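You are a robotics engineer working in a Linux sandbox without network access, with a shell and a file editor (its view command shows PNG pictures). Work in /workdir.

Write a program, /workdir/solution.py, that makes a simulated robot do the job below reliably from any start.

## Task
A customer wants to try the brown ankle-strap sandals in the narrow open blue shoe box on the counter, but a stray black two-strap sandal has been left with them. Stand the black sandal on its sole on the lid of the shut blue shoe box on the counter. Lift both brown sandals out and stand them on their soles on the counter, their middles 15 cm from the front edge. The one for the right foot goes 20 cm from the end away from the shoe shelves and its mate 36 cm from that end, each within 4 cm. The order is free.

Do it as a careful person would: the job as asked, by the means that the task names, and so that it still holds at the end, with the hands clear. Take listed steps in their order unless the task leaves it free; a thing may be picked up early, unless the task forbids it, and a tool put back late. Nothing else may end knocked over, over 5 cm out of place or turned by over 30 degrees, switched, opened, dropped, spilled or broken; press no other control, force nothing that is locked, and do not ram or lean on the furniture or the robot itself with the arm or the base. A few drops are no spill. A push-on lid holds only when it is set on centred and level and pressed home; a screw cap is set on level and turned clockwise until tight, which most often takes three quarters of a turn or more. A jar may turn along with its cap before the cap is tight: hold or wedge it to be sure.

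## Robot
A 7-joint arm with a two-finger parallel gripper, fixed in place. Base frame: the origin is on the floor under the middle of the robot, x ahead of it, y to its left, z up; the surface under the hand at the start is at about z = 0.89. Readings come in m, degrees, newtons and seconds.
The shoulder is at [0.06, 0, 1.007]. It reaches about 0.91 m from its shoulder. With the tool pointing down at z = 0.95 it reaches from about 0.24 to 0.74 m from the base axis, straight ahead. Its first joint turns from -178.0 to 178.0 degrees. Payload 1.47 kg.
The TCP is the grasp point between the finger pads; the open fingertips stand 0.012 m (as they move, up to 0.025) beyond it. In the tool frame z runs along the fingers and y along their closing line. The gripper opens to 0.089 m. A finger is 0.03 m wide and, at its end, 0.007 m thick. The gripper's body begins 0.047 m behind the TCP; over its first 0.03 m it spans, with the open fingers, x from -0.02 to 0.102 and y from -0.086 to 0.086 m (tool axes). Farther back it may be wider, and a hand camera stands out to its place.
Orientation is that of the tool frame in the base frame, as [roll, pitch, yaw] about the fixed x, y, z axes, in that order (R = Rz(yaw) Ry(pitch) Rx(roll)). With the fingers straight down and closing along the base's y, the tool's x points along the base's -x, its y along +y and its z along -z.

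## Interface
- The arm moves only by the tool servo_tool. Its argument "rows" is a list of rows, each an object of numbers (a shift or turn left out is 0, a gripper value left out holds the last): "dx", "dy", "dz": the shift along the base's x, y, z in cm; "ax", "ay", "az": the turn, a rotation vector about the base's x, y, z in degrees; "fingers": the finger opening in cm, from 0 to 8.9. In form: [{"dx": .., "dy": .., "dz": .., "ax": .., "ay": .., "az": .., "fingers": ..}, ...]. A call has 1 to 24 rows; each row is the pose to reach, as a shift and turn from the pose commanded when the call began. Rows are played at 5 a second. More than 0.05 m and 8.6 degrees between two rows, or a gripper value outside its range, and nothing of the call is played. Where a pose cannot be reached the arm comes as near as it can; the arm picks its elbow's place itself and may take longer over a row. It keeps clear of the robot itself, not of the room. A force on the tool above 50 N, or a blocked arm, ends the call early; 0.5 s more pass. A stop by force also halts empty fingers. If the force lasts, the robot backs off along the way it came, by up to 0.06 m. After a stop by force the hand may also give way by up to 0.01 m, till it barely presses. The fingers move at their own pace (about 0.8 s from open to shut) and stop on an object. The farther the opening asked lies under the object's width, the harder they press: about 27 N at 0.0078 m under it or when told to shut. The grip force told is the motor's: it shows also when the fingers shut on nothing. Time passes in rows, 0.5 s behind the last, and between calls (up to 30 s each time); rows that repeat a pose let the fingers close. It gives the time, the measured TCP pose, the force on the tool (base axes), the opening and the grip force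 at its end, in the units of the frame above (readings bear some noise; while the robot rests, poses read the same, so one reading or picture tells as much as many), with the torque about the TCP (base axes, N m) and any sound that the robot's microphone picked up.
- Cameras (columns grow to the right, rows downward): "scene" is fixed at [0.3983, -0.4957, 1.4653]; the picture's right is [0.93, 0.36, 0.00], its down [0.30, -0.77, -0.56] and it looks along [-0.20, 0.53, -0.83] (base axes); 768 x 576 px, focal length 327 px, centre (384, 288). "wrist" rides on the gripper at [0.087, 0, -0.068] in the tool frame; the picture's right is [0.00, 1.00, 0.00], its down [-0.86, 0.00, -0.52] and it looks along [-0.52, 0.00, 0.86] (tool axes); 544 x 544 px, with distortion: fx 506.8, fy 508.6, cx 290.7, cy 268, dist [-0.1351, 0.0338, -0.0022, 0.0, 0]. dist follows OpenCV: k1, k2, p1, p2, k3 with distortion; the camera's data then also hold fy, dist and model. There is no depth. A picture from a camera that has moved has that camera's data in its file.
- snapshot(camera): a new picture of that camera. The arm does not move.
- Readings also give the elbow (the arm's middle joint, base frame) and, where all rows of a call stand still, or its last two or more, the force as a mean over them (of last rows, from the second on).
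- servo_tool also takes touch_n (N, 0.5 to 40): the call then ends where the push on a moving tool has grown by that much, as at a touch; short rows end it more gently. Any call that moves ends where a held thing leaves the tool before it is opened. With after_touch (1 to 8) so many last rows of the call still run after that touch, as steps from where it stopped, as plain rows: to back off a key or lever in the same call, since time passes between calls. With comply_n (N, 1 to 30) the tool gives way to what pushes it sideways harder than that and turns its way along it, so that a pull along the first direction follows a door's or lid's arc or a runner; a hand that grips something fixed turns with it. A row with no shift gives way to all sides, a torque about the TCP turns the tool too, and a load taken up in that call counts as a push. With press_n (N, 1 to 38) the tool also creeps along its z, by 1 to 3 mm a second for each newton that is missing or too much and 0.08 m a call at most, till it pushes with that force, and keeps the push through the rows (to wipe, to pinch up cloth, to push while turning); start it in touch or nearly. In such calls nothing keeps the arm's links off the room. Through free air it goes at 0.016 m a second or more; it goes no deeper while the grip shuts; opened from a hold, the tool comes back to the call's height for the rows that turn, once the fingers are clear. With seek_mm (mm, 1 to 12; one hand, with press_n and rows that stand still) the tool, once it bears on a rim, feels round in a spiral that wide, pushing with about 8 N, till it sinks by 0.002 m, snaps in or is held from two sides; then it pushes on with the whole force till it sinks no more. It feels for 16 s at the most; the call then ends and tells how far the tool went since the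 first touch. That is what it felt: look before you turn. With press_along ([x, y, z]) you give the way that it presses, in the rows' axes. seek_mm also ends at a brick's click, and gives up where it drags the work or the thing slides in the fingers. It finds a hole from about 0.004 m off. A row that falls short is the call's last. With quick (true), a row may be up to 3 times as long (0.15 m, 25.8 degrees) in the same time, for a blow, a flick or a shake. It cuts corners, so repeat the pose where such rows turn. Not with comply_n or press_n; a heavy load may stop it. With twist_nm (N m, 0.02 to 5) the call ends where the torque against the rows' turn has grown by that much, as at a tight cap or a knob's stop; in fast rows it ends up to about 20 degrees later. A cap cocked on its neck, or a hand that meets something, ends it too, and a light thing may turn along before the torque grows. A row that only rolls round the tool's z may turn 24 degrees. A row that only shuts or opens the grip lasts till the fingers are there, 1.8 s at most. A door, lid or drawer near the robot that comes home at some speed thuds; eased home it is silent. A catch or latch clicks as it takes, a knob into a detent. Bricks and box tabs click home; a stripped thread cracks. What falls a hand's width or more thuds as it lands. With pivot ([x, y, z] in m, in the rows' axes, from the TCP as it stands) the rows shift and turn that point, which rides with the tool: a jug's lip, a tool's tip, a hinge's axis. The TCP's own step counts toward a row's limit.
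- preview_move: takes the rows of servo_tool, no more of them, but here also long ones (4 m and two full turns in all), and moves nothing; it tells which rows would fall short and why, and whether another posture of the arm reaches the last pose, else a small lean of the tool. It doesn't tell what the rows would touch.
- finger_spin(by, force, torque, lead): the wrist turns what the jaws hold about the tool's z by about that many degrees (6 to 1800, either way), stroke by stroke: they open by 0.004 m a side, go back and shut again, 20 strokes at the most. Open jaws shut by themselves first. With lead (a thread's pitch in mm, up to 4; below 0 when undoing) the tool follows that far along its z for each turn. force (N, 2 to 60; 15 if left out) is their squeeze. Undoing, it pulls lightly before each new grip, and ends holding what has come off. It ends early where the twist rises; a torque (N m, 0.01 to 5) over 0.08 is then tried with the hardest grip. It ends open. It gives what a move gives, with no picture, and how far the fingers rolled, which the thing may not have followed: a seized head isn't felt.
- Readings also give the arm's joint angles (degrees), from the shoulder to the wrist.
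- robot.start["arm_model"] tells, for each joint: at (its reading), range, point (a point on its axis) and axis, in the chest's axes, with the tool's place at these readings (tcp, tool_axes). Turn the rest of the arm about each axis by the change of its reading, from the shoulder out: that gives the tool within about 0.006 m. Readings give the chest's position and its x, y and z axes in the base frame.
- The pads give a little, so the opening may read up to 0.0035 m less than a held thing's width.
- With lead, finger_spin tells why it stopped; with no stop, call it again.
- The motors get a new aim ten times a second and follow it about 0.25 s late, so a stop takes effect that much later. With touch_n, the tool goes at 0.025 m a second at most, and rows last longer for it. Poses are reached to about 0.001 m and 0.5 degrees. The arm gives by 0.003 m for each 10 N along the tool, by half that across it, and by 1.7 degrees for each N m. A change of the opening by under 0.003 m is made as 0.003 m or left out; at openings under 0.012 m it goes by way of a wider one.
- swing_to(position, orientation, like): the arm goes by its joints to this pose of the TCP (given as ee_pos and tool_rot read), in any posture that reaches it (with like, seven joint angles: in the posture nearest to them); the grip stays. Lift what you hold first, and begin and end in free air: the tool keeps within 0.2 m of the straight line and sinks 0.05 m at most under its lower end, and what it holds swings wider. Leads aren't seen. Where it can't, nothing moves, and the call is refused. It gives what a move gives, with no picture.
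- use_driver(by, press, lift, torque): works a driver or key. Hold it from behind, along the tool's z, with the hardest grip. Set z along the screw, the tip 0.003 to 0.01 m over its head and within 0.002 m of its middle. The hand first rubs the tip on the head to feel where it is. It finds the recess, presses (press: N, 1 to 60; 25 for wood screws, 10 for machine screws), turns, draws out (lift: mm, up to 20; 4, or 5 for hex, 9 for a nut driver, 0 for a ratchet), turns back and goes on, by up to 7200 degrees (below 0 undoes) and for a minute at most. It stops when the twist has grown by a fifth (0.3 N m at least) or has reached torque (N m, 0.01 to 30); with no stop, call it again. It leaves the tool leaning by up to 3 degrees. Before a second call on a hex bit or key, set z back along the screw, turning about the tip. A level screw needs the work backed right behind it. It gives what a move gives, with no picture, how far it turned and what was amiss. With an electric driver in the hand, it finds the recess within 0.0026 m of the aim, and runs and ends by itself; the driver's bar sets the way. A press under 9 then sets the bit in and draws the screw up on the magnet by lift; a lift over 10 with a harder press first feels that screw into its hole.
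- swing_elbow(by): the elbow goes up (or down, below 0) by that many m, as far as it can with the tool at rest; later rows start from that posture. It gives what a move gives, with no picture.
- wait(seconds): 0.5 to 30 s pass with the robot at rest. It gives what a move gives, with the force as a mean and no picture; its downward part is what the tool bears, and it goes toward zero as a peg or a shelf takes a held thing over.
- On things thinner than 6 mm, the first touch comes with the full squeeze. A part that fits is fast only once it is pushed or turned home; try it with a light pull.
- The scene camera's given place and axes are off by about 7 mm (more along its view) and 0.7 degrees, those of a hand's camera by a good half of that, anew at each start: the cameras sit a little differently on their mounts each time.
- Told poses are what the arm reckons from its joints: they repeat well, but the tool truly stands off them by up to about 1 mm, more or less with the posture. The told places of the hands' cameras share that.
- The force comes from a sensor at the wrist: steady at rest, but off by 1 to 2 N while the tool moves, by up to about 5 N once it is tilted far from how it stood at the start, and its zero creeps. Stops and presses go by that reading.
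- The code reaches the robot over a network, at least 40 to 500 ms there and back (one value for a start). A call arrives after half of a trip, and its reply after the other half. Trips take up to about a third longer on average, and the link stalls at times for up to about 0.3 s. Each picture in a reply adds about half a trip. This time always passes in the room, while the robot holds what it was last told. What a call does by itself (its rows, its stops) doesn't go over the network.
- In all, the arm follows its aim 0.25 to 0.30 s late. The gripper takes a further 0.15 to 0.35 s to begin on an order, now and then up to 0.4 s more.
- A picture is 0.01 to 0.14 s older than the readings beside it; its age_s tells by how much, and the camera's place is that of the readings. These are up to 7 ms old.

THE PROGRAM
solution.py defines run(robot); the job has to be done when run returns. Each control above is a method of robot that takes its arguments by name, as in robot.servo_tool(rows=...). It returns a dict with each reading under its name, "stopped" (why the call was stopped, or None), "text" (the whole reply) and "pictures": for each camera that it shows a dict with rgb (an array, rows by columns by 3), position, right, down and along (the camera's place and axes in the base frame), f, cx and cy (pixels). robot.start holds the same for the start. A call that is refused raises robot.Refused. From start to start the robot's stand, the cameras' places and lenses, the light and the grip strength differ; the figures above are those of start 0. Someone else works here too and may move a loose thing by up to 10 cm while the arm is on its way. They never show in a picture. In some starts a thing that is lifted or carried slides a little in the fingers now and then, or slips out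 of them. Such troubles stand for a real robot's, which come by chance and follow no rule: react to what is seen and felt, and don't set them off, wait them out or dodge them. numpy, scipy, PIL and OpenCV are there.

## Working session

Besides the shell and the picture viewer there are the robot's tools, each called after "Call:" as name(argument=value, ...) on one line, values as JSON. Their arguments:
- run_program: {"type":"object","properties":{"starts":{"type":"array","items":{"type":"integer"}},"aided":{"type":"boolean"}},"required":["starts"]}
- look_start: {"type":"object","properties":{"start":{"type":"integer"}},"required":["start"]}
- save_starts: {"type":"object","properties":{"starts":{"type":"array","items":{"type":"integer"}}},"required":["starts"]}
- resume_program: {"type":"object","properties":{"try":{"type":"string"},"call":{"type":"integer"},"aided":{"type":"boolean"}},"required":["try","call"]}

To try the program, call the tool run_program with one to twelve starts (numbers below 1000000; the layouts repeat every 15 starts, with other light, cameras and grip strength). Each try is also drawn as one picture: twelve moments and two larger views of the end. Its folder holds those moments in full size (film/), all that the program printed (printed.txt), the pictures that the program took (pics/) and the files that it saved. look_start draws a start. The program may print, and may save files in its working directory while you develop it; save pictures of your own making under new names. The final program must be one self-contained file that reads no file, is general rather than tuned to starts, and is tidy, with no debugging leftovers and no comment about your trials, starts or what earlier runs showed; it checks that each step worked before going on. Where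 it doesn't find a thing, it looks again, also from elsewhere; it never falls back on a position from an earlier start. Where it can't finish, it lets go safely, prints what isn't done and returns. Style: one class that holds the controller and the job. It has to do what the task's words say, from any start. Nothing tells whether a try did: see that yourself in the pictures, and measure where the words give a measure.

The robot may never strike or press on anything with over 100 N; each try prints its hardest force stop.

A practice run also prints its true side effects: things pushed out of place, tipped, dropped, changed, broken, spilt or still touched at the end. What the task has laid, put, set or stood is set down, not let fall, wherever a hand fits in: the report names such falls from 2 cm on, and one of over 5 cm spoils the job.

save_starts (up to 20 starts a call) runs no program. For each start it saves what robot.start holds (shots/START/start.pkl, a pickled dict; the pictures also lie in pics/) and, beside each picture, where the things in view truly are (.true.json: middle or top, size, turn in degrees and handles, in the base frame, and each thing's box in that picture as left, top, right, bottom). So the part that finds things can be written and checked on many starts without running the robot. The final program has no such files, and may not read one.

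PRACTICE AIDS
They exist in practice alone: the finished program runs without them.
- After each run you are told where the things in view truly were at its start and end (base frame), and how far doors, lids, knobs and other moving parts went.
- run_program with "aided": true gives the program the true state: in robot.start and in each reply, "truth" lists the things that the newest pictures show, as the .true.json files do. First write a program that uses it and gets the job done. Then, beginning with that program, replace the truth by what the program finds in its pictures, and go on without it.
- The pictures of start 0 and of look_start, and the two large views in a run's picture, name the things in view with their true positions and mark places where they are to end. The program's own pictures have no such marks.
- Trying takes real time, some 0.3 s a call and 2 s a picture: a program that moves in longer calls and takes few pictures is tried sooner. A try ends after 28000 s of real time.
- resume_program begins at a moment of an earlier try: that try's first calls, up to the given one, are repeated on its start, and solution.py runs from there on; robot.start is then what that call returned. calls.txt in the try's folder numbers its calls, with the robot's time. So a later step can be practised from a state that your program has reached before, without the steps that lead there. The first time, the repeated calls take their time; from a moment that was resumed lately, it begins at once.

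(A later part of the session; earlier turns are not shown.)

```bash
cd /workdir; ls; cat mk.sh; cat lg.sh; cat tail.py; wc -l sol.py; diff sol.py src/sol_v4.py && echo same
```

```text
base.py
bench_box.py
bench_search.py
cal.pkl
cases.py
cover.py
dev_cal.py
dev_cal2.py
dev_col.py
dev_gmm.py
dev_lab.py
dev_shape.py
e1.py
e2.py
e3.py
e4.py
e5.py
gmm.pkl
hand_eval.py
k1.py
labels.pkl
lg.sh
mk.sh
mkcases.py
mkset.py
mkst.py
mont.py
nv.py
off.py
off2.py
offplan.py
pics
runs
samples.pkl
shape_fit.py
shape_fit2.py
shots
sol.py
solution.py
src
start0
t.py
t2.py
tail.py
v
viz.py
#!/bin/sh
cd /workdir; if [ "$1" = final ]; then cp sol.py solution.py; else cat sol.py tail.py > solution.py; fi; python3 -c "import solution"
#!/bin/sh
# compact view of the dev logs of one run number
for f in runs/$1_*/log.txt; do echo "== $f"; grep -E "will drop|TEST DROP|LOST|NO PLAN|LET GO|False|FAILED|Trace|END|plan [0-9]{1,3} " $f | grep -v "plan 1 " | cut -c1-150; done


# ======== dev logging only ========
import time, pickle, builtins, traceback
np.set_printoptions(precision=1, suppress=True, linewidth=200)
def log(*a): builtins.print(*a, file=open('log.txt', 'a'))
_U = unit([1, 1, 0]); _V = unit([1, -1, 0])
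DROPS = []; SPAN = (0, .7); TESTS = ['lid', 'box', 'black', 'flip']
class Dev(SandalJob):
    truth = None; nv = 0; nc = 0; keep = True
    def uvh(s, p):
        l = apply(inv(s.counter), p); return np.array([l[0] * s.inward, l[1], l[2]]) * 1e3
    def say(s, th, pose=None):
        pose = th.pose if pose is None else pose
        if pose is None: return 'None'
        c = apply(pose, Z * (.026 if th.kind != 'box' else .05)); yaw = np.degrees(np.arctan2(pose[1, 0], pose[0, 0])); tilt = np.degrees(np.arccos(min(1, pose[2, 2])))
        out = '%s y%.0f t%.0f' % (s.uvh(c), yaw, tilt)
        key = {'open box': 'harbour', 'shut box': 'lid', 'black': 'black two'}.get(th.name, 'walnut ankle')
        T = [t for t in s.truth or [] if key in t['name'] and 'centre' in t]
        if T:
            t = min(T, key=lambda t: np.linalg.norm(c - t['centre'])); d = (c - t['centre']) * 1e3; m = 90 if th.kind == 'box' else 360
            out += ' ERR %s' % np.array([d @ _U, d @ _V, d[2] * (th.kind != 'box'), (yaw - t['yaw'] + m / 2) % m - m / 2, tilt - t.get('tilt', 0)])
        return out
    def snapshot(s):
        real = s.robot
        class P:
            def snapshot(_, camera):
                r = real.snapshot(camera=camera); s.truth = r.get('truth'); s.pic = r['pictures'][camera]; return r
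        s.robot = P()
        try: v = super().snapshot()
        finally: s.robot = real
        s.nv += 1; v.n = s.nv
        if s.keep and s.truth and v.tool[2, 3] < CRUISE - .015:
            pickle.dump(dict(rgb=v.rgb.round().astype(np.uint8), mask=v.depth > 0, camera=v.camera, tool=v.tool, truth=s.truth, wood=s.wood, held=s.held and s.held.name, w=s.state['grip_width']), open('n%02d.pkl' % s.nv, 'wb'))
        return v
    def draw(s, tag, views, things):
        ims = []
        for v in views:
            im = (255 * (v.rgb[..., ::-1].clip(0, 255) / 255) ** .7).astype(np.uint8).copy()
            for th, pose in things:
                if pose is None: continue
                d = s.render(v, th, pose); e = cv2.morphologyEx(np.minimum(d, 2), cv2.MORPH_GRADIENT, np.ones((2, 2))) > .012
                im[e] = {'left': (0, 255, 0), 'right': (255, 0, 255), 'black': (0, 255, 255)}.get(th.name, (255, 255, 0))
            ims.append(im)
        s.nc += 1; cv2.imwrite('d%02d_%s.jpg' % (s.nc, tag.replace(' ', '')), np.hstack(ims))
    def search(s, thing, views, sights):
        f = super().search(thing, views, sights); s.lastfit = f; return f
    def recognise(s, name, views):
        t = time.time(); ok = super().recognise(name, views); f = s.lastfit
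        log('  rec', name, ok, len(views), None if f is None else 'q%.2f s%.0f' % (f.quality, f.score / 1e3), s.say(s.things[name]), '%.1fs' % (time.time() - t))
        if name not in BOXES or not ok: s.draw('rec' + name, views, [(s.things[name], s.things[name].pose if ok else f and f.pose)])
        return ok
    def find_counter(s, views):
        ok = super().find_counter(views); log('counter', ok, len(views), ok and s.counter[:2, 3] * 1e3, ok and np.degrees(np.arctan2(s.counter[1, 1], s.counter[0, 1])), 'wood', s.wood, 'mount', s.mount_error[:3, 3] * 1e3); return ok
    def locate(s, name):
        log('LOCATE', name, 't', s.state['t']); return super().locate(name)
    def look(s, *a):
        v = super().look(*a)
        if v is None: log('  no view', a)
        return v
    def swing(s, pose, joints):
        ok = super().swing(pose, joints)
        if not ok: log('  SWING FAILED', pose[:3, 3] * 1e3, np.degrees(joints))
        return ok
    def move(s, poses, opening=None, **o):
        ok = super().move(poses, opening, **o); s.truth = s.state.get('truth') or s.truth
        if not ok: log('  stop', (s.state['stopped'] or '')[:90], 'short', np.array(apart(s.tool, poses[-1])) * (1e3, 1), 'F', s.state['ft_force'], [l[:150] for l in s.state['text'].split('\n') if 'reach' in l])
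        return ok
    def plan(s, sandal, grasps, to_goal=True):
        t = time.time(); p = super().plan(sandal, grasps, to_goal)
        if p is None: log('  NO PLAN', len(grasps)); return p
        g = p.grasp; rest = p.rest
        log('  plan', len(grasps), 'cost %.2f w%.0f' % (g.cost, g.width * 1e3), 'z', g.pose[:3, 2] * 10, 'x', g.pose[:3, 0] * 10, 'rest', SandalJob.__name__[:0] + s.say(sandal, rest).split('ERR')[0], 'h', [int((q[2, 3] - TOP) * 1e3) for q in p.way[::3]], '%.1fs' % (time.time() - t))
        return p
    def judge(s, *a):
        f = super().judge(*a); s.fits.append((f, a[2])); del s.fits[:-3]; return f
    fits = []
    def still_there(s, sandal):
        ok = super().still_there(sandal); (a, v), (b, _) = s.fits[-2:]
        log('  there', ok, 'q %.2f %.2f ratio %.2f' % (a.quality, b.quality, a.score / max(b.score, 1)), np.array(apart(a.pose, b.pose)) * (1e3, 1)); s.draw('there', v, [(sandal, a.pose)]); return ok
    def set_fingers(s, o):
        super().set_fingers(o)
        if o < OPEN: log('  fingers', o, s.state['grip_width'], s.state['finger_force'], s.state['ft_force'])
    def watch(s):
        th = s.held; v = super().watch()
        if not v: log('  LOST', s.state['grip_width']); return v
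        (a, _), (b, _) = s.fits[-2:]
        log('  watch w%.1f q %.2f %.2f' % (s.state['grip_width'] * 1e3, a.quality, b.quality), 'SLID' if th.pose is b.pose else '', np.array(apart(a.pose, b.pose)) * (1e3, 1), 'old', s.say(th, a.pose).split('ERR')[-1], 'new', s.say(th, b.pose)); s.draw('watch', [v], [(th, th.pose)]); return v
    def lid_below(s, v):
        ok = super().lid_below(v); f = s.fits[-1][0]; log('  lid', ok, '%.2f %.0f' % (f.quality, f.score / 1e3)); return ok
    drop = None
    def move_by_way_of(s, corners, step=.04, **o):
        if s.drop and s.held and s.held.name == s.drop[0] and step == .04:
            f = s.drop[1]; s.drop = None; k = int(f * (len(corners) - 1))
            super().move_by_way_of(corners[:k + 1]); log('  TEST DROP at', s.uvh(s.tool[:3, 3]))
            s.move([s.tool] * 3, OPEN); s.move([s.tool], 0.0); return False
        return super().move_by_way_of(corners, step, **o)
    test = None
    def plan_for(s, sandal):
        g = s.g; a = g.uniform(0, 2 * np.pi); d = g.uniform(.03, .1) * np.array([np.cos(a), np.sin(a), 0])
        who = {'lid': ('black', ['shut box']), 'box': ('right', ['open box', 'left', 'right']), 'black': ('black', ['black'])}.get(s.test)
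        if who and who[0] == sandal.name:
            if s.test == 'box': d = -abs(d @ _U) * _U + (d @ _V) * _V
            for n in who[1]: s.things[n].pose = frame(d) @ s.things[n].pose
            log('  TEST SHIFT', s.test, d @ _U * 1e3, d @ _V * 1e3); s.test = None
        return super().plan_for(sandal)
    def set_downs(s, sandal, grasps, final):
        out = super().set_downs(sandal, grasps, final)
        return out
    def carry(s, sandal):
        if s.test == 'flip' and sandal.name == 'right':
            s.test = None; s.watch(); p = s.plan(sandal, [s.hold]); top = p.way[0]
            there = frame(apply(s.counter, np.array([s.inward * .33, .13, .20])) - top[:3, 3]) @ top
            s.move_by_way_of([top, there]); ax = (there @ inv(s.hold.pose))[:3, 0]
            tipped = min((frame(there[:3, 3] - .06 * Z, k * np.radians(62) * ax) @ frame(-there[:3, 3]) @ there for k in (1, -1)), key=lambda q: (q @ inv(s.hold.pose))[2, 2])
            s.move_by_way_of([tipped]); s.feel_toward(frame(-.1 * Z) @ tipped); log('  TEST DROP flipped', s.uvh(s.tool[:3, 3]))
            s.move([s.tool] * 3, OPEN); s.move_by_way_of([s.tool @ frame(-.07 * Z)]); s.move([s.tool], 0.0); s.watch(); return
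        super().carry(sandal)
    def let_go(s):
        log('  LET GO'); super().let_go()
def run(robot):
    t = time.time(); J = Dev(robot)
    if DROPS:
        g = np.random.default_rng(int(robot.start['pictures']['wrist']['rgb'].sum())); J.drop = (str(g.choice(DROPS)), g.uniform(*SPAN)); J.drop = (J.drop[0], J.drop[1] * (1.2 if J.drop[0] == 'black' else .5)); log('will drop', J.drop)
    J.g = np.random.default_rng(int(robot.start['pictures']['wrist']['rgb'].sum()))
    if TESTS: J.test = TESTS[int(J.g.integers(len(TESTS)))]; log('will drop/test', J.test)
    try: J.run()
    except Exception: log(traceback.format_exc()); print('EXC', traceback.format_exc()[-600:])
    log('END t', J.state['t'], 'real %.0f cpu %.0f' % (time.time() - t, time.process_time()), 'pics', J.nv)
1124 sol.py
same
```

```bash
cd /workdir; sed -n 1,420p sol.py
```

```text
"""Sort the sandals at the shoe counter.

The hand camera sorts its pixels by material, and models of the boxes and the sandals are fitted to
several such pictures. Each sandal is then looked at, gripped, carried and set down by touch, and
looked at again, until all three stand where they belong. Lengths are in m, poses are 4 x 4 matrices.
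"""
from itertools import accumulate, product
from types import SimpleNamespace

import cv2
import numpy as np
from scipy.spatial.transform import Rotation

X, Y, Z = np.eye(3)
inv = np.linalg.inv

# The job and the counter, whose wood shows from a little inside its front and its end.
TOP = 0.89
FRONT_TRIM, END_TRIM = 0.035, 0.01
FROM_FRONT = 0.15
FROM_END = {"right": 0.20, "left": 0.36}
MATES = {"right": "left", "left": "right"}
DUTIES = {"black": "the black sandal on the lid of the shut box",
          "right": "the right brown sandal on the counter",
          "left": "the left brown sandal on the counter"}
MOST_TRIES = 6

# Boxes: length, width and height.
BOXES = {"open box": (0.300, 0.146, 0.100), "shut box": (0.307, 0.175, 0.098)}

# Sandals, for the left foot: x runs to the toe, y to the outer side and z up from the sole.
# The outline gives the outer and the inner y in thousandths of the length, at x = -cos(0..180) / 2.
# A strap has its x, width, outer and inner y, rear and front height and skew. The ankle ring has
# its x, half length, half width and height.
SANDALS = {
    "brown": dict(length=0.2475, heel=0.013, sole=0.0085, waist=-0.012,
                  outline=[(0, 50, 90, 105, 115, 126, 143, 158, 148, 124, 70, -12, -58),
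                           (0, -54, -96, -108, -112, -96, -100, -143, -166, -161, -132, -66, -58)],
                  straps=[(0.0615, 0.0365, 0.0352, -0.0408, 0.043, 0.0345, 0.09)],
                  ring=(-0.0775, 0.038, 0.0275, 0.0475)),
    "black": dict(length=0.235, heel=0.014, sole=0.0085, waist=-0.036,
                  outline=[(0, 45, 93, 111, 118, 127, 130, 150, 137, 111, 75, 3, -33),
                           (0, -44, -92, -107, -110, -93, -90, -141, -152, -140, -120, -69, -33)],
                  straps=[(0.0556, 0.0305, 0.0325, -0.0353, 0.0398, 0.0318, 0.085),
                          (0.0058, 0.0346, 0.0333, -0.0225, 0.0494, 0.045, 0.047)],
                  ring=None),
}
BORDER = 0.001  # of the sole round the footbed

# Colours against the counter's wood, as (log brightness, log red/green, log green/blue):
# material, share, mean, spread and correlations.
COLOURS = [
    ("wood", 0.85, (-0.04, 0.00, 0.00), (0.19, 0.020, 0.039), (-0.49, -0.32, 0.53)),
    ("wood", 0.15, (-0.63, 0.05, 0.10), (0.27, 0.036, 0.060), (-0.80, -0.64, 0.74)),
    ("carpet", 0.3, (-0.37, -0.05, -0.05), (0.16, 0.028, 0.033), (-0.23, -0.50, 0.10)),
    ("rust", 0.42, (-0.71, 0.38, 0.62), (0.21, 0.054, 0.150), (-0.75, -0.47, 0.73)),
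    ("rust", 0.58, (-1.69, 0.63, 0.83), (0.31, 0.086, 0.205), (-0.74, 0.35, 0.15)),
    ("tan", 0.72, (-0.50, 0.25, 0.37), (0.19, 0.035, 0.096), (-0.67, -0.48, 0.72)),
    ("tan", 0.28, (-1.43, 0.41, 0.45), (0.42, 0.089, 0.140), (-0.77, -0.18, 0.62)),
    ("brown", 0.58, (-0.90, 0.11, -0.03), (0.32, 0.087, 0.109), (-0.84, -0.80, 0.95)),
    ("brown", 0.42, (-1.56, 0.25, 0.15), (0.29, 0.058, 0.091), (-0.23, 0.02, 0.75)),
    ("black", 1.0, (-1.31, -0.14, -0.32), (0.37, 0.036, 0.038), (-0.45, -0.29, 0.57)),
    ("blue", 0.48, (-0.45, -0.24, -0.48), (0.17, 0.020, 0.030), (0.07, 0.28, 0.44)),
    ("blue", 0.52, (-1.43, -0.14, -0.40), (0.30, 0.060, 0.087), (-0.18, 0.01, 0.83)),
    ("grey", 0.69, (-0.24, -0.16, -0.27), (0.28, 0.018, 0.024), (-0.44, -0.51, 0.42)),
    ("grey", 0.31, (-1.27, -0.09, -0.18), (0.50, 0.034, 0.046), (-0.53, -0.58, 0.64)),
    ("dark", 0.5, (-2.60, -0.02, -0.13), (0.35, 0.090, 0.150), (0.60, 0.60, 0.70)),
    ("other", 1.0, (-1.00, 0.00, 0.00), (1.00, 0.600, 0.800), (0.00, 0.00, 0.00)),
]
# How much each material speaks for a part of a model. Those not named count -1.
PARTS = {
    "counter": dict(wood=1),
    "card": dict(blue=1, black=0.3, rust=0, tan=0, brown=0, dark=0, other=-0.5),
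    "lining": dict(grey=0.4, rust=0.2, tan=0.2, brown=0.2, black=0, dark=0, other=0, blue=-0.5),
    "brown bed": dict(rust=1, tan=0.2, brown=-0.3, dark=-0.3, other=0),
    "brown strap": dict(brown=1, rust=-0.4, tan=-0.2, black=-0.3, dark=-0.3, other=0),
    "brown edge": dict(wood=0.1, tan=0.1, brown=0, carpet=0, dark=0, other=0, rust=-0.3),
    "black bed": dict(tan=1, rust=0.2, brown=-0.3, dark=-0.3, other=0),
    "black strap": dict(black=1, dark=0.2, brown=-0.2, grey=-0.7, blue=-0.7, other=0),
    "black edge": dict(black=0.5, brown=0.2, dark=0.2, grey=-0.2, carpet=0, other=0, tan=-0.5),
    "sole": dict(dark=0.3, black=0.1, brown=0, grey=-0.5, other=0),
}
VOTES = np.float32([[part.get(colour[0], -1) for colour in COLOURS] for part in PARTS.values()])

# Pictures are straightened onto a square of this size and focal length, in pixels.
SIZE, FOCAL = 600, 480.0
# Edges of an open finger that the camera sees: x, y from the pad and z, for both ends, in mm.
FINGER_EDGES = np.array([
    [(13.5, 0, 11.7), (-12.5, 0, 11.5)], [(-13.8, 0, 6.5), (-14.2, 0, -9.5)],
    [(15, 2, 12.2), (15, 7, 12.2)], [(15, 7.8, 10), (15, 8, 2)]]) / 1000
# The hand's body, motor, camera, camera arm and wrist, as lowest and highest corners, in mm.
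HAND = np.array([
    [(-36, -52, -160), (36, 52, -47)], [(-68, -18, -122), (-30, 18, -83)],
    [(78, -17, -98), (113, 17, -64)], [(30, -12, -130), (90, 12, -88)],
    [(-44, -58, -320), (44, 44, -160)]]) / 1000
OPEN = 0.089
PADS = 0.012 * Z  # where the shut fingers bear, from the TCP

ROW_KEYS = ("dx", "dy", "dz", "ax", "ay", "az")
CRUISE = TOP + 0.24  # height from which the empty hand may swing
STAND_OFF = 0.10  # length of the straight approach to a grasp
CELL = 0.004  # grid of the counter's map
AHEAD, ASIDE = (70, 40, 10, -20, -50, -80), (-110, -140, 100, 130)  # directions to look in, in degrees


def unit(vector):
    return np.asarray(vector, float) / np.linalg.norm(vector)


def outward(point):
    """The level direction from the robot's axis to a point."""
    return unit(point * (1, 1, 0))


def frame(origin=(0, 0, 0), turn=(0, 0, 0)):
    """The pose, or stack of poses, with this origin and rotation vector."""
    origin, turn = np.broadcast_arrays(np.array(origin, float), np.array(turn, float))
    pose = np.zeros(origin.shape[:-1] + (4, 4))
    pose[..., :3, :3] = Rotation.from_rotvec(turn.copy()).as_matrix()
    pose[..., :3, 3] = origin
    pose[..., 3, 3] = 1
    return pose


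def aimed(origin, z, y):
    """The pose with this z axis and a y axis as near to y as can be."""
    z, x = unit(z), unit(np.cross(y, z))
    return np.vstack([np.c_[x, np.cross(z, x), z, origin], [0, 0, 0, 1]])


def apply(pose, points):
    return points @ pose[:3, :3].T + pose[:3, 3]


def change(start, end):
    """The shift and the rotation vector that lead from one pose to another."""
    return end[:3, 3] - start[:3, 3], Rotation.from_matrix(end[:3, :3] @ start[:3, :3].T).as_rotvec()


def apart(start, end):
    """The distance and the angle, in degrees, between two poses."""
    shift, turn = change(start, end)
    return np.linalg.norm(shift), np.degrees(np.linalg.norm(turn))


def near(start, end, distance, degrees):
    return bool(np.all(np.array(apart(start, end)) <= (distance, degrees)))


def between(start, end, step, degrees):
    """Evenly spaced poses on the straight way, without the start."""
    shift, turn = change(start, end)
    count = int(max(np.array(apart(start, end)) / (step, degrees))) + 1
    share = np.arange(1, count + 1)[:, None] / count
    return list(frame(start[:3, 3] + share * shift, share * turn) @ frame(-start[:3, 3]) @ start)


def raised(pose, height):
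    return frame(Z * max(0, height - pose[2, 3])) @ pose


class SandalJob:
    def __init__(self, robot):
        self.robot = robot
        self.random = np.random.default_rng(0)
        self.state = robot.start
        self.arm = self.read_arm(robot.start)
        self.mount = inv(self.tool) @ self.camera_of(robot.start["pictures"]["wrist"])
        self.mount_error = np.eye(4)
        self.wood = None
        self.counter = self.inward = None
        self.held = self.hold = None
        self.things = {name: self.new_box(name) for name in BOXES}
        self.things.update(black=self.new_sandal("black", "black", 1),
                           left=self.new_sandal("left", "brown", 1),
                           right=self.new_sandal("right", "brown", -1))
        ticks = np.arange(-0.95, 0.95, CELL)
        self.cells = np.stack(np.broadcast_arrays(ticks[None], ticks[:, None], TOP), -1)
        self.taken = np.zeros(self.cells.shape[:2], bool)
        self.clutter = np.zeros((0, 3))

    # ---------------------------------------------------------------- models

    @staticmethod
    def read_arm(start):
        """The arm's joints in the base frame, with limits that keep off the stops and off a straight elbow."""
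        model = start["arm_model"]
        chest = aimed(start["chest position"], start["chest axes"][2], start["chest axes"][1])
        low, high = np.radians(np.array(model["range"]) + (6, -6)).T
        low[3] = np.radians(20)
        return SimpleNamespace(rest=np.radians(model["at"]), low=low, high=high,
                               points=apply(chest, np.array(model["point"])),
                               axes=np.array([chest[:3, :3] @ unit(axis) for axis in model["axis"]]),
                               tool=chest @ aimed(model["tcp"], model["tool_axes"][2], model["tool_axes"][1]))

    @staticmethod
    def mesh(patches, side=1):
        """Cut (part, grid of points, seen from both sides) patches into small flat pieces."""
        quads, parts, both = [], [], []
        for part, grid, two_sided in patches:
            corners = np.stack([grid[:-1, :-1], grid[1:, :-1], grid[1:, 1:], grid[:-1, 1:]], 2)
            quads.append(corners.reshape(-1, 4, 3)[:, ::side] * (1, side, 1))
            parts += [list(PARTS).index(part)] * len(quads[-1])
            both += [two_sided] * len(quads[-1])
        quads = np.vstack(quads).astype(np.float32)
        areas = np.cross(quads[:, 2] - quads[:, 0], quads[:, 3] - quads[:, 1]) / 2
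        return SimpleNamespace(quads=quads, points=quads.mean(1), areas=areas,
                               parts=np.array(parts), both=np.array(both))

    @staticmethod
    def sheet(first, last, step):
        """The grid of points that spans two lines of points."""
        count = int(np.ceil(np.linalg.norm(last - first, axis=1).max() / step)) + 1
        return np.linspace(first, last, count, axis=1)

    def box_patches(self, name, step):
        length, width, height = BOXES[name]
        corners = np.array([(1, -1, 0), (1, 1, 0), (-1, 1, 0), (-1, -1, 0)]) * (length / 2, width / 2, 0)
        outer = np.vstack([self.sheet(corners[[i - 1]], corners[[i]], step)[0] for i in range(4)])
        inner = outer * (1 - 0.004 / length, 1 - 0.004 / width, 1)
        floor = self.sheet(*[self.sheet(corners[[a]], corners[[b]], step)[0] for a, b in ((3, 0), (2, 1))], step)
        rim, band = height * Z, (height - 0.012) * Z
        patches = [("card", self.sheet(outer, outer + rim, step))]
        if name == "shut box":
            patches += [("card", floor + rim)]
        else:
            patches += [("card", self.sheet(outer + rim, inner + rim, step)),
                        ("card", self.sheet(inner + rim, inner + band, step)),
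                        ("lining", self.sheet(inner + band, inner, step)), ("lining", floor + 0.002 * Z)]
        return [(part, grid, False) for part, grid in patches]

    def sandal_patches(self, kind, step):
        shape = SANDALS[kind]
        even = np.linspace(0, 1, int(shape["length"] / step))
        along = 0.65 * (even - 0.5) - 0.175 * np.cos(np.pi * even)
        phase = np.arccos(np.clip(-2 * along, -1, 1)) / np.pi
        outer, inner = [np.c_[along, np.interp(phase, np.linspace(0, 1, len(y)), y), 0 * along] * shape["length"]
                        for y in np.array(shape["outline"]) / 1000]
        top = np.interp(along, (-0.25, 0.1), (shape["heel"], shape["sole"]))[:, None] * Z
        inset = np.minimum(BORDER, (outer - inner) / 2) * Y
        shorter = (1 - 2 * BORDER / shape["length"], 1, 1)
        bed = (inner + inset + top) * shorter, (outer - inset + top) * shorter
        rings = [np.vstack([a, b[::-1]]) for a, b in ((inner, outer), (inner + top, outer + top), bed)]
        patches = [(kind + " bed", self.sheet(*bed, step), False),
                   ("sole", self.sheet(outer, inner, step), False),
                   (kind + " edge", self.sheet(*rings[:2], step), False),
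                   (kind + " edge", self.sheet(*rings[1:], step), False)]
        bands = []
        arc = np.linspace(0, np.pi, int(0.12 / step))
        for x, width, y_out, y_in, rear, front, skew in shape["straps"]:
            y = (y_out + y_in) / 2 + (y_out - y_in) / 2 * np.sign(np.cos(arc)) * abs(np.cos(arc)) ** 0.85
            rise = abs(np.sin(arc)) ** 0.85
            bands.append([np.c_[x + end * width - skew * y, y, shape["sole"] + (height - shape["sole"]) * rise]
                          for end, height in ((-0.5, rear), (0.5, front))])
        if shape["ring"]:
            x, half_length, half_width, height = shape["ring"]
            arc = np.linspace(0, 2 * np.pi, int(0.22 / step))
            ring = np.c_[x + half_length * np.cos(arc), half_width * np.sin(arc), height + 0 * arc]
            bands.append([ring - 0.0045 * Z, ring + 0.0045 * Z])
            for y in (half_width, -half_width):
                post = np.linspace((x + 0.0115, y, 0.012), (x - 0.0055, y, height), int(0.04 / step) + 1)
                bands.append([post - 0.0055 * X, post + 0.0055 * X])
        return patches + [(kind + " strap", self.sheet(*band, step), True) for band in bands]

    def new_box(self, name):
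        fine, medium, coarse = [self.mesh(self.box_patches(name, step)) for step in (0.007, 0.011, 0.025)]
        return SimpleNamespace(name=name, kind="box", fine=fine, coarse=coarse, pose=None, lost_at=None,
                               freedom=(1, 1, 0, 0, 0, 7), corners=np.unique(medium.quads.reshape(-1, 3), axis=0))

    def new_sandal(self, name, kind, side):
        """A sandal for the left foot (side 1) or the right foot (side -1)."""
        fine, coarse = [self.mesh(self.sandal_patches(kind, step), side) for step in (0.004, 0.011)]
        for x, width, *_ in SANDALS[kind]["straps"]:
            covered = (abs(coarse.points[:, 0] - x) < width / 2) & (coarse.parts == list(PARTS).index(kind + " bed"))
            coarse.areas[covered] = 0
        halves = [fine.quads[end * fine.points[:, 0] > 0].reshape(-1, 3) for end in (1, -1)]
        return SimpleNamespace(name=name, kind=kind, side=side, fine=fine, coarse=coarse, pose=None, lost_at=None,
                               freedom=(1, 1, 1, 22, 9, 9), corners=np.unique(coarse.quads.reshape(-1, 3), axis=0),
                               blocks=np.array([(half.min(0), half.max(0)) for half in halves]), misses=[])

    @staticmethod
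    def fingertip(opening):
        """How far the fingers stand out beyond the TCP."""
        return np.interp(opening, (0.02, 0.04, 0.06, 0.075, OPEN), (0.025, 0.024, 0.021, 0.0174, 0.0123))

    def fingers(self, opening):
        """Both fingers as blocks: tip, middle and knuckle."""
        pad, tip = opening / 2, self.fingertip(opening)
        blocks = np.array([[(-0.015, pad, tip - 0.012), (0.015, pad + 0.0075, tip)],
                           [(-0.015, pad, tip - 0.038), (0.015, pad + 0.018, tip - 0.012)],
                           [(-0.017, pad, -0.075), (0.017, pad + 0.04, tip - 0.038)]])
        return np.vstack([blocks, np.sort(blocks * (1, -1, 1), axis=1)])

    # ---------------------------------------------------------------- pictures

    @property
    def tool(self):
        turn = Rotation.from_euler("xyz", self.state["tool_rot"], degrees=True)
        return frame(self.state["ee_pos"], turn.as_rotvec())

    @staticmethod
    def camera_of(picture):
        return aimed(picture["position"], picture["along"], picture["down"])

    def snapshot(self):
        """A straightened picture of the hand camera, with the fingers marked as hiding the room."""
        picture = self.robot.snapshot(camera="wrist")["pictures"]["wrist"]
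        lens = np.array([[picture["f"], 0, picture["cx"]], [0, picture["fy"], picture["cy"]], [0, 0, 1]])
        ideal = np.array([[FOCAL, 0, SIZE / 2], [0, FOCAL, SIZE / 2], [0, 0, 1]])
        source = cv2.initUndistortRectifyMap(lens, np.array(picture["dist"], float), None, ideal,
                                             (SIZE, SIZE), cv2.CV_32FC1)
        rgb = cv2.GaussianBlur(picture["rgb"].astype(np.float32), (0, 0), 0.8)
        depth = cv2.remap(np.full(rgb.shape[:2], 9, np.float32), *source, cv2.INTER_NEAREST)
        view = SimpleNamespace(camera=self.camera_of(picture) @ self.mount_error, tool=self.tool, scores=None,
                               rgb=cv2.remap(rgb, *source, cv2.INTER_LINEAR, borderMode=cv2.BORDER_REPLICATE))
        for block in self.fingers(self.state["grip_width"]):
            corners = np.stack(np.meshgrid(*block.T), -1).reshape(-1, 3)
            pixels = self.project(view, apply(view.tool, corners))[0]
            cv2.fillConvexPoly(depth, cv2.convexHull(pixels.astype(np.int32)), 0)
        view.depth = cv2.erode(depth, np.ones((9, 9)), borderValue=0)
        return view

    @staticmethod
    def project(view, points):
        """The pixels and the depths of points."""
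        local = apply(inv(view.camera), points).astype(np.float32)
        depth = np.maximum(local[..., 2], 0.01)
        return local[..., :2] / depth[..., None] * FOCAL + SIZE / 2, depth

    @staticmethod
    def sample(image, pixels):
        pixels = np.asarray(pixels, np.float32)
        return cv2.remap(image, np.atleast_2d(pixels[..., 0]), np.atleast_2d(pixels[..., 1]),
                         cv2.INTER_LINEAR).reshape(pixels.shape[:-1])

    def maximise(self, score, spread, rounds, count):
        """The offset from zero with the best score, by the cross-entropy method."""
        mean, covariance = np.zeros(len(spread)), np.diag(np.square(spread))
        for _ in range(rounds):
            trials = self.random.multivariate_normal(mean, covariance, count, method="eigh")
            trials[0] = mean
            best = trials[np.argsort(-score(trials))[:count // 6]] - mean
            covariance = 0.35 * covariance + 0.65 * best.T @ best / len(best)
            mean = mean + best.mean(0)
        return mean

    def calibrate(self, views):
        """Find how the camera sits on its mount from the outline of the dark, open fingers."""
        image = np.log(np.max([view.rgb.mean(2) for view in views], 0) + 20)
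        ends = np.vstack([(FINGER_EDGES + Y * OPEN / 2) * (1, side, 1) for side in (1, -1)])
        points = np.linspace(ends[:, 0], ends[:, 1], 12)[1:-1].reshape(-1, 3)
        inside = np.sign(points) * Y * (OPEN / 2 + 0.003) - 0.005 * Z
        further = points + np.tile(ends[:, 1] - ends[:, 0], (10, 1)) / 100
        view = views[0]
        here, there, inside = [self.project(view, apply(view.tool, p))[0] for p in (points, further, inside)]
        normal = (there - here)[:, ::-1] * (-1, 1)
        normal *= np.sign(np.sum(normal * (here - inside), 1))[:, None] / np.hypot(*normal.T)[:, None]
        local = np.c_[apply(inv(view.camera) @ view.tool, points), np.ones(len(points))]
        error, spread = np.zeros(6), np.array([0.003] * 3 + [0.005] * 3)
        for blur in (8, 3, 1):
            soft = cv2.GaussianBlur(image, (0, 0), blur)

            def score(trials):
                trials = trials + error
                seen = local @ inv(frame(trials[:, :3], trials[:, 3:])).transpose(0, 2, 1)
                pixels = seen[..., :2] / seen[..., 2:3] * FOCAL + SIZE / 2
                step = self.sample(soft, pixels + blur * normal) - self.sample(soft, pixels - blur * normal)
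                return step.mean(1) - 0.003 * np.sum((trials / spread) ** 2, 1)

            error = error + self.maximise(score, spread * blur / 8, 25, 120)
        error = frame(error[:3], error[3:])
        self.mount_error = self.mount_error @ error
        for view in views:
            view.camera = view.camera @ error

    def tones(self, rgb):
        red, green, blue = np.moveaxis(np.log((rgb + 3) / (self.wood + 3)), -1, 0)
        return np.stack([(red + green + blue) / 3, red - green, green - blue], -1)

    def measure_wood(self, views):
        """The counter is the warmest large area in sight; its colour tells the light."""
        pixels = np.vstack([view.rgb[::4, ::4][view.depth[::4, ::4] > 0] for view in views])
        warmth = pixels[:, 0] - pixels[:, 2]
        low, high = np.percentile(warmth, (88, 95))
        self.wood = np.median(pixels[(warmth >= low) & (warmth <= high)], 0)
        for _ in range(3):
            self.wood = np.median(pixels[(abs(self.tones(pixels)) < (0.25, 0.03, 0.06)).all(1)], 0)

    def scores(self, view):
        """For each part of the models, a picture of how well each pixel suits it."""
        if view.scores is None:
            tones = self.tones(view.rgb).reshape(-1, 3).T
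            chances = []
            for _, share, mean, spread, (a, b, c) in COLOURS:
                covariance = np.array([[1, a, b], [a, 1, c], [b, c, 1]]) * np.outer(spread, spread)
                whiten = inv(np.linalg.cholesky(covariance)).astype(np.float32)
                off = np.square(whiten @ (tones - np.float32(mean)[:, None])).sum(0)
                chances.append(share * np.linalg.det(whiten) / np.square(np.square(1 + off / 5)))
            view.scores = (VOTES @ np.array(chances) / sum(chances)).reshape(-1, SIZE, SIZE)
        return view.scores

    def render(self, view, thing, pose):
        """The depth picture of a thing."""
        mesh, image = thing.fine, np.full((SIZE, SIZE), 9, np.float32)
        facing = np.sum((apply(inv(pose), view.camera[:3, 3]) - mesh.points) * mesh.areas, 1) > 0
        pixels, depths = self.project(view, apply(pose, mesh.quads[facing | mesh.both]))
        keep = (depths.min(1) > 0.02) & (abs(pixels.mean(1) - SIZE / 2).max(1) < 0.6 * SIZE)
        corners, depths = np.round(pixels[keep] * 16).astype(np.int32), depths[keep].mean(1)
        for i in np.argsort(-depths):
            cv2.fillConvexPoly(image, corners[i], float(depths[i]), shift=4)
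        return image

    def known(self, but=None):
        return [thing for name, thing in self.things.items() if thing.pose is not None and name != but]

    def clear_sight(self, view, name):
        """How far each pixel sees past the other things. Only a sandal may show in front of a box."""
        depth = view.depth
        for other in self.known(but=name):
            image = self.render(view, other, other.pose)
```

```bash
cd /workdir; sed -n 420,780p sol.py
```

```text
            image = self.render(view, other, other.pose)
            depth = np.minimum(depth, image) if other.kind == "box" and name in DUTIES else depth * (image > 8)
        return depth

    # ---------------------------------------------------------------- fitting

    def match(self, mesh, poses, views, sights, shown=None):
        """For each pose, the pixels that speak for it less those against it, and the most there could be."""
        total, most = np.zeros(len(poses)), np.zeros(len(poses))
        for i, (view, sight) in enumerate(zip(views, sights)):
            keep = slice(None) if shown is None else shown[i]
            points, areas, parts = mesh.points[keep], mesh.areas[keep], mesh.parts[keep]
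            if len(points) == 0:
                continue
            local = (inv(view.camera) @ poses).astype(np.float32)
            x, y, depth = np.moveaxis(local[:, :3, :3] @ points.T + local[:, :3, 3:], 1, 0)
            facing = inv(local)[:, :3, 3] @ areas.T - np.sum(points * areas, 1)
            scale = FOCAL / np.maximum(depth, 0.02)
            column, row = [np.clip(value * scale + SIZE / 2, 0, SIZE - 1) for value in (x, y)]
            pixels = np.maximum(facing, -facing * mesh.both[keep]) * scale * scale * scale / FOCAL
            pixels *= (depth > 0.02) & (depth < cv2.remap(sight, column, row, cv2.INTER_NEAREST) + 0.008)
            votes = cv2.remap(self.scores(view).reshape(-1, SIZE), column, row + np.float32(parts * SIZE),
                              cv2.INTER_LINEAR)
            total += np.sum(pixels * votes, 1)
            most += pixels @ VOTES.max(1)[parts]
        return total, most

    def unhidden(self, thing, pose, views):
        """For each view, the pieces of a thing that it doesn't hide itself."""
        shown = []
        for view in views:
            pixels, depths = self.project(view, apply(pose, thing.fine.points))
            nearest = cv2.dilate(self.render(view, thing, pose), np.ones((3, 3)))
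            shown.append(depths < self.sample(nearest, pixels) + 0.004)
        return shown

    def judge(self, thing, pose, views, sights):
        """The fit at a pose, with its score in pixels and as a share of a perfect score."""
        total, most = self.match(thing.fine, pose[None], views, sights, self.unhidden(thing, pose, views))
        quality = total[0] / (most[0] + 500)
        return SimpleNamespace(thing=thing, pose=pose, score=total[0], seen=most[0], quality=quality,
                               good=total[0] > 4000 and quality > (0.25 if thing.kind == "box" else 0.4))

    def improve(self, thing, mesh, pose, views, sights, size):
        """Climb to the best pose within about size of this one. What is held turns rather than shifts."""
        if thing is self.held:
            pivot, spread, drag = self.tool @ frame(PADS), (0.7, 0.3, 0.7, 3, 25, 3), 5
        else:
            pivot, spread, drag = pose, thing.freedom, 0
        shown = self.unhidden(thing, pose, views) if mesh is thing.fine else None
        anchor = (inv(thing.pose if drag else pose) @ pivot)[:, 3]

        def moved(trials):
            return pivot @ frame(trials[..., :3], trials[..., 3:]) @ inv(pivot) @ pose

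        def score(trials):
            poses = moved(trials)
            total, most = self.match(mesh, poses, views, sights, shown)
            return total - drag * most * np.linalg.norm(poses @ anchor - pivot[:, 3], axis=1)

        return moved(self.maximise(score, size * np.array(spread), 13, 60))

    def refine(self, thing, pose, views, sights):
        """The best fit near a pose."""
        for _ in range(5):
            before, pose = pose, self.improve(thing, thing.fine, pose, views, sights, 0.004)
            if near(before, pose, 0.003, 2.5):
                break
        return self.judge(thing, self.improve(thing, thing.fine, pose, views, sights, 0.0015), views, sights)

    def guesses(self, thing, view, sight, count):
        """Likely poses on the counter that put some piece of the thing on some pixel of that piece's colour."""
        mesh = thing.coarse
        used = np.isin(np.arange(len(PARTS)), mesh.parts)[:, None, None]
        found = np.argwhere(used & (self.scores(view)[:, ::3, ::3] > 0.5) & (sight[::3, ::3] > 0))
        if len(found) < 20:
            return np.zeros((0, 4, 4))
        parts, rows, columns = self.random.choice(found, count).T
        pieces = np.zeros(count, int)
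        for part in np.unique(parts):
            pieces[parts == part] = self.random.choice(np.flatnonzero(mesh.parts == part), np.sum(parts == part))
        poses, support = frame(turn=self.random.uniform(0, 2 * np.pi, (count, 1)) * Z), 0
        if thing.kind != "box":
            roll = self.random.choice((0, 0, 1, -1, 2), count) * np.pi / 2 + self.random.normal(0, 0.15, count)
            pitch = self.random.normal(0, 1, count) * self.random.choice((0.03, 0.3), count)
            poses = poses @ frame(turn=pitch[:, None] * Y) @ frame(turn=roll[:, None] * X)
            support = self.random.choice((0, 0, 0.05, 0.1), count)
        offsets = np.einsum("nij,nj->ni", poses[:, :3, :3], mesh.points[pieces])
        heights = TOP + support - (poses[:, 2, :3] @ thing.corners.T).min(1) + offsets[:, 2]
        rays = np.c_[3 * columns - SIZE / 2, 3 * rows - SIZE / 2, np.full(count, FOCAL)] @ view.camera[:3, :3].T
        eye = view.camera[:3, 3]
        poses[:, :3, 3] = eye + rays * ((heights - eye[2]) / np.minimum(rays[:, 2], -1))[:, None] - offsets
        return poses[self.on_counter(poses[:, :3, 3], -0.03)]

    def shortlist(self, thing, poses, views, sights):
        """The few best distinct poses that the most likely guesses climb to."""
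        def totals(trials):
            return np.concatenate([self.match(thing.coarse, batch, views, sights)[0]
                                   for batch in np.array_split(trials, len(trials) // 300 + 1)])

        poses = poses[np.argsort(-totals(poses))[:200]]
        for size in np.geomspace(0.018, 0.005, 10):
            steps = self.random.normal(0, size, (len(poses) * 12, 6)) * thing.freedom
            steps[::12] = 0
            trials = np.repeat(poses, 12, 0) @ frame(steps[:, :3], steps[:, 3:])
            poses = trials[12 * np.arange(len(poses)) + totals(trials).reshape(-1, 12).argmax(1)]
        best = []
        for pose in poses[np.argsort(-totals(poses))]:
            if len(best) < 8 and not any(near(pose, other, 0.03, 25) for other in best):
                best.append(pose)
        return best

    def search(self, thing, views, sights):
        """The best fit of a thing anywhere in these views, or None."""
        count = (3000 if thing.kind == "box" else 30000) // len(views)
        poses = np.vstack([self.guesses(thing, view, sight, count) for view, sight in zip(views, sights)])
        if len(poses) == 0:
            return None
        rough = [self.improve(thing, thing.coarse, pose, views, sights, 0.008)
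                 for pose in self.shortlist(thing, poses, views, sights)]
        rough += [] if thing.pose is None else [thing.pose]
        rough.sort(key=lambda pose: -self.judge(thing, pose, views, sights).score)
        return max((self.refine(thing, pose, views, sights) for pose in rough[:2]), key=lambda fit: fit.score)

    def recognise(self, name, views):
        """Find a thing in these views and note its pose. A sandal's outline tells which foot it is for."""
        for _ in range(2 if views else 0):
            thing, sights = self.things[name], [self.clear_sight(view, name) for view in views]
            fit = self.search(thing, views, sights)
            if fit is None or not fit.good:
                return False
            if thing.kind != "box":
                mate = self.things[MATES[name]] if name in MATES else self.new_sandal(name, thing.kind, -thing.side)
                mirrored = self.refine(mate, fit.pose, views, sights)
                fit = mirrored if mirrored.score > 1.04 * fit.score else fit
            thing.pose = None
            self.things[fit.thing.name], fit.thing.pose = fit.thing, fit.pose
            if fit.thing.name == name:
                return True
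        return False

    # ---------------------------------------------------------------- the counter

    def top_view(self, views, sights, part):
        """For each cell of the counter's plane, whether it was seen and whether it looked like this part."""
        seen, alike = False, False
        for view, sight in zip(views, sights):
            pixels, depths = self.project(view, self.cells)
            visible = self.sample(cv2.erode(sight, np.ones((7, 7))), pixels) > depths + 0.01
            votes = self.sample(self.scores(view)[list(PARTS).index(part)], pixels)
            seen, alike = seen | visible, alike | (visible & (votes > 0.2))
        return seen, alike

    @staticmethod
    def without_specks(mask):
        return cv2.morphologyEx(mask.astype(np.uint8), cv2.MORPH_OPEN, np.ones((4, 4))) > 0

    def find_counter(self, views):
        """Put the counter's frame on the front corner that is in reach, with y pointing to the back.

        The far end, at the shoe shelves, is out of reach, so this is the end that the job measures from.
        """
        sights = [view.depth for view in views]
        seen, wood = self.top_view(views, sights, "counter")
        card, wood = self.top_view(views, sights, "card")[1], self.without_specks(wood)
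        points = self.cells[wood]
        if len(points) < 2000:
            return False
        longest, edge = 0, None
        for pose in frame(TOP * Z, np.radians(np.arange(0, 360, 0.5))[:, None] * Z):
            depths = points @ pose[:3, 1]
            front = np.percentile(depths, 0.2)
            length = np.sum(depths < front + 2 * CELL)
            if front > 0.05 and length > longest:
                longest, edge = length, pose @ frame((front - CELL - FRONT_TRIM) * Y)
        if edge is None:
            return False
        along, depth, _ = np.moveaxis(apply(inv(edge), self.cells), -1, 0)
        strip = (depth > FRONT_TRIM + 0.02) & (depth < 0.25)
        end, inward = max((np.percentile(inward * along[wood], 0.2) - CELL, inward) for inward in (1, -1))
        inside, outside = [strip & (abs(inward * along - end - offset) < 0.015) for offset in (0.025, -0.025)]
        if end < -0.7 or wood[inside].sum() <= 0.7 * inside.sum() or (seen & ~card)[outside].sum() <= outside.sum() / 2:
            return False
        self.counter, self.inward = edge @ frame(inward * (end - END_TRIM) * X), inward
        return True

    def on_counter(self, points, margin):
        local = apply(inv(self.counter), points)
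        return (local[..., 0] * self.inward > margin) & (local[..., 1] > margin)

    def note_clutter(self, views):
        """Whatever is neither bare wood nor a known thing is something else that lies on the counter."""
        seen, wood = self.top_view(views, [self.clear_sight(view, None) for view in views], "counter")
        self.taken = np.where(seen, ~wood, self.taken) & self.on_counter(self.cells, FRONT_TRIM + 0.01)
        self.clutter = self.cells[::2, ::2][self.without_specks(self.taken)[::2, ::2]] + 0.025 * Z

    # ---------------------------------------------------------------- the arm

    def move(self, poses, opening=None, **options):
        """Take the tool through closely spaced poses. True if it got to the last."""
        for first in range(0, len(poses), 24):
            part, rows = poses[first:first + 24], []
            for pose in part:
                shift, turn = change(self.tool, pose)
                rows.append(dict(zip(ROW_KEYS, np.r_[100 * shift, np.degrees(turn)].tolist())))
            if opening is not None:
                rows[0]["fingers"] = 100 * opening
            self.state = self.robot.servo_tool(rows=rows, **options)
            if self.state["stopped"] or not near(self.tool, part[-1], 0.006, 3):
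                return False
        return True

    def move_by_way_of(self, corners, step=0.04, **options):
        """Take the tool on straight lines through these poses."""
        corners = [self.tool, *corners]
        return self.move([pose for start, end in zip(corners, corners[1:]) for pose in between(start, end, step, 7)],
                         **options)

    def feel_toward(self, pose, force=4):
        """Go slowly toward a pose, and stop at a touch."""
        self.move_by_way_of([pose], step=0.005, touch_n=force)

    def set_fingers(self, opening):
        self.move([self.tool], opening)

    def above(self, pose):
        """The pose at cruising height over this one, drawn in toward the robot as far as its reach asks."""
        for inward in (0, 0.04, 0.08):
            high = frame(-inward * outward(pose[:3, 3])) @ raised(pose, CRUISE)
            if self.posture([high]) is not None:
                return high
        return raised(pose, CRUISE)

    def rise(self):
        """Take the empty hand up above everything and open it."""
        if self.tool[2, 3] < CRUISE - 0.01:
            self.move_by_way_of([self.above(self.tool)])
        if self.state["grip_width"] < OPEN - 0.004:
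            self.set_fingers(OPEN)

    def swing(self, pose, joints):
        """Take the empty hand to a pose in free air, in this posture."""
        self.rise()
        angles = Rotation.from_matrix(pose[:3, :3]).as_euler("xyz", degrees=True)
        try:
            self.state = self.robot.swing_to(position=pose[:3, 3].tolist(), orientation=angles.tolist(),
                                             like=np.degrees(joints).tolist())
        except self.robot.Refused:
            return False
        return near(self.tool, pose, 0.01, 4)

    def solve(self, pose, joints):
        """Joint angles near the given ones that reach a pose with room to spare, or None."""
        arm = self.arm
        middle, half = (arm.high + arm.low) / 2, (arm.high - arm.low) / 2
        for step in range(40):
            turns = frame(turn=arm.axes * (joints - arm.rest)[:, None])
            turns[:, :3, 3] = arm.points - np.einsum("nij,nj->ni", turns[:, :3, :3], arm.points)
            chain = np.array(list(accumulate(turns, np.matmul)))
            tool = chain[-1] @ arm.tool
            shift, turn = change(tool, pose)
            error = np.r_[shift, 0.3 * turn]
            if step > 4 and np.linalg.norm(error) < 0.001:
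                return joints
            axes = np.einsum("nij,nj->ni", chain[:, :3, :3], arm.axes)
            points = np.einsum("nij,nj->ni", chain[:, :3, :3], arm.points) + chain[:, :3, 3]
            jacobian = np.r_[np.cross(axes, tool[:3, 3] - points).T, 0.3 * axes.T]
            inverse = jacobian.T @ inv(jacobian @ jacobian.T + 1e-4 * np.eye(6))
            ease = -0.15 * ((joints - middle) / half) ** 3 - 0.1 * joints * (np.arange(7) == 2)
            move = inverse @ error + (step < 25) * (ease - inverse @ jacobian @ ease)
            joints = np.clip(joints + move / max(1, abs(move).max() / 0.4), arm.low, arm.high)
        return None

    def can_follow(self, poses, joints):
        """Whether the arm gets through these poses from this posture without a jump."""
        for pose in poses:
            before, joints = joints, self.solve(pose, joints)
            if joints is None or abs(joints - before).max() > 1.2:
                return False
        return True

    def posture(self, poses):
        """Joint angles at the first pose, with the elbow up, from which the arm gets through the others."""
        azimuth = np.arctan2(poses[0][1, 3], poses[0][0, 3])
        for wrist in ((0, 70, 0), (0, 70, 120), (0, 70, -120), (90, 50, -90), (-90, 50, 90)):
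            joints = self.solve(poses[0], np.r_[azimuth, np.radians((0, 0, 80, *wrist))])
            if joints is not None and abs(joints[2]) < 1.2 and self.can_follow(poses[1:], joints):
                return joints
        return None

    # ---------------------------------------------------------------- looking

    def look(self, target, along, distance):
        """A view of a point in this direction and from this distance, or None if the arm can't get there."""
        camera = aimed(target - distance * unit(along), along, -outward(target))
        pose = raised(camera @ inv(self.mount), CRUISE)
        joints = self.posture([pose])
        return self.snapshot() if joints is not None and self.swing(pose, joints) else None

    def sweep(self, azimuths):
        """Views from high up in these directions. Once the counter is known, only those that show it."""
        views = []
        for azimuth in np.radians(azimuths):
            way = np.array([np.cos(azimuth), np.sin(azimuth), 0])
            if self.counter is None or self.on_counter(0.6 * way, -0.1):
                views.append(self.look(0.6 * way + TOP * Z, 0.25 * way - Z, 0.54))
        return [view for view in views if view]

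    def look_round(self, pose):
        """Close views of a thing at this pose: from one side, from above and from the other side."""
        target, across = pose[:3, 3] + 0.02 * Z, unit(np.cross(Z, pose[:3, 0]))
        views = []
        for lean in (-0.5, 0, 0.5):
            tried = (self.look(target, lean * across + tilt * outward(target) - Z, 0.36) for tilt in (0, 0.3, 0.6, -0.3))
            views.append(next(filter(None, tried), None))
        return [view for view in views if view]

    def survey(self):
        """Learn the camera's mount and the light, and find the counter and both boxes."""
        views = self.sweep(AHEAD)
        if not views:
            return False
        self.calibrate(views)
        self.measure_wood(views)
        for more in ((), ASIDE, np.add(AHEAD, 15)):
            views += self.sweep(more)
            if self.find_counter(views) and all([self.recognise(name, views) for name in reversed(BOXES)]):
                return True
        return False

    def inspect(self, name, expected):
        """Find a thing, and its neighbours anew, from close by a pose. If it lies off to a side, look again."""
        for _ in range(2):
            views = self.look_round(expected)
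            for other in self.known(but=name):
                if near(other.pose, expected, 0.125, 180):
                    self.recognise(other.name, views)
            if not self.recognise(name, views):
                return False
            if name in MATES and self.things[MATES[name]].pose is None:
                self.recognise(MATES[name], views)
            self.note_clutter(views)
            before, expected = expected, self.things[name].pose
            if near(before, expected, 0.13, 180):
                break
        return True

    def locate(self, name):
        """Find a thing: where it was last, else in the open box, else anywhere on the counter."""
        thing = self.things[name]
        places = (thing.pose, thing.lost_at, self.things["open box"].pose)
        if self.inspect(name, next(pose for pose in places if pose is not None)):
            return True
        for azimuths in (AHEAD, np.add(AHEAD, 15)):
            if self.recognise(name, self.sweep(azimuths)) and self.inspect(name, self.things[name].pose):
                return True
        self.things[name].pose = None
        return False

    def still_there(self, sandal):
        """Whether a picture from here shows the sandal where it is believed to be."""
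```

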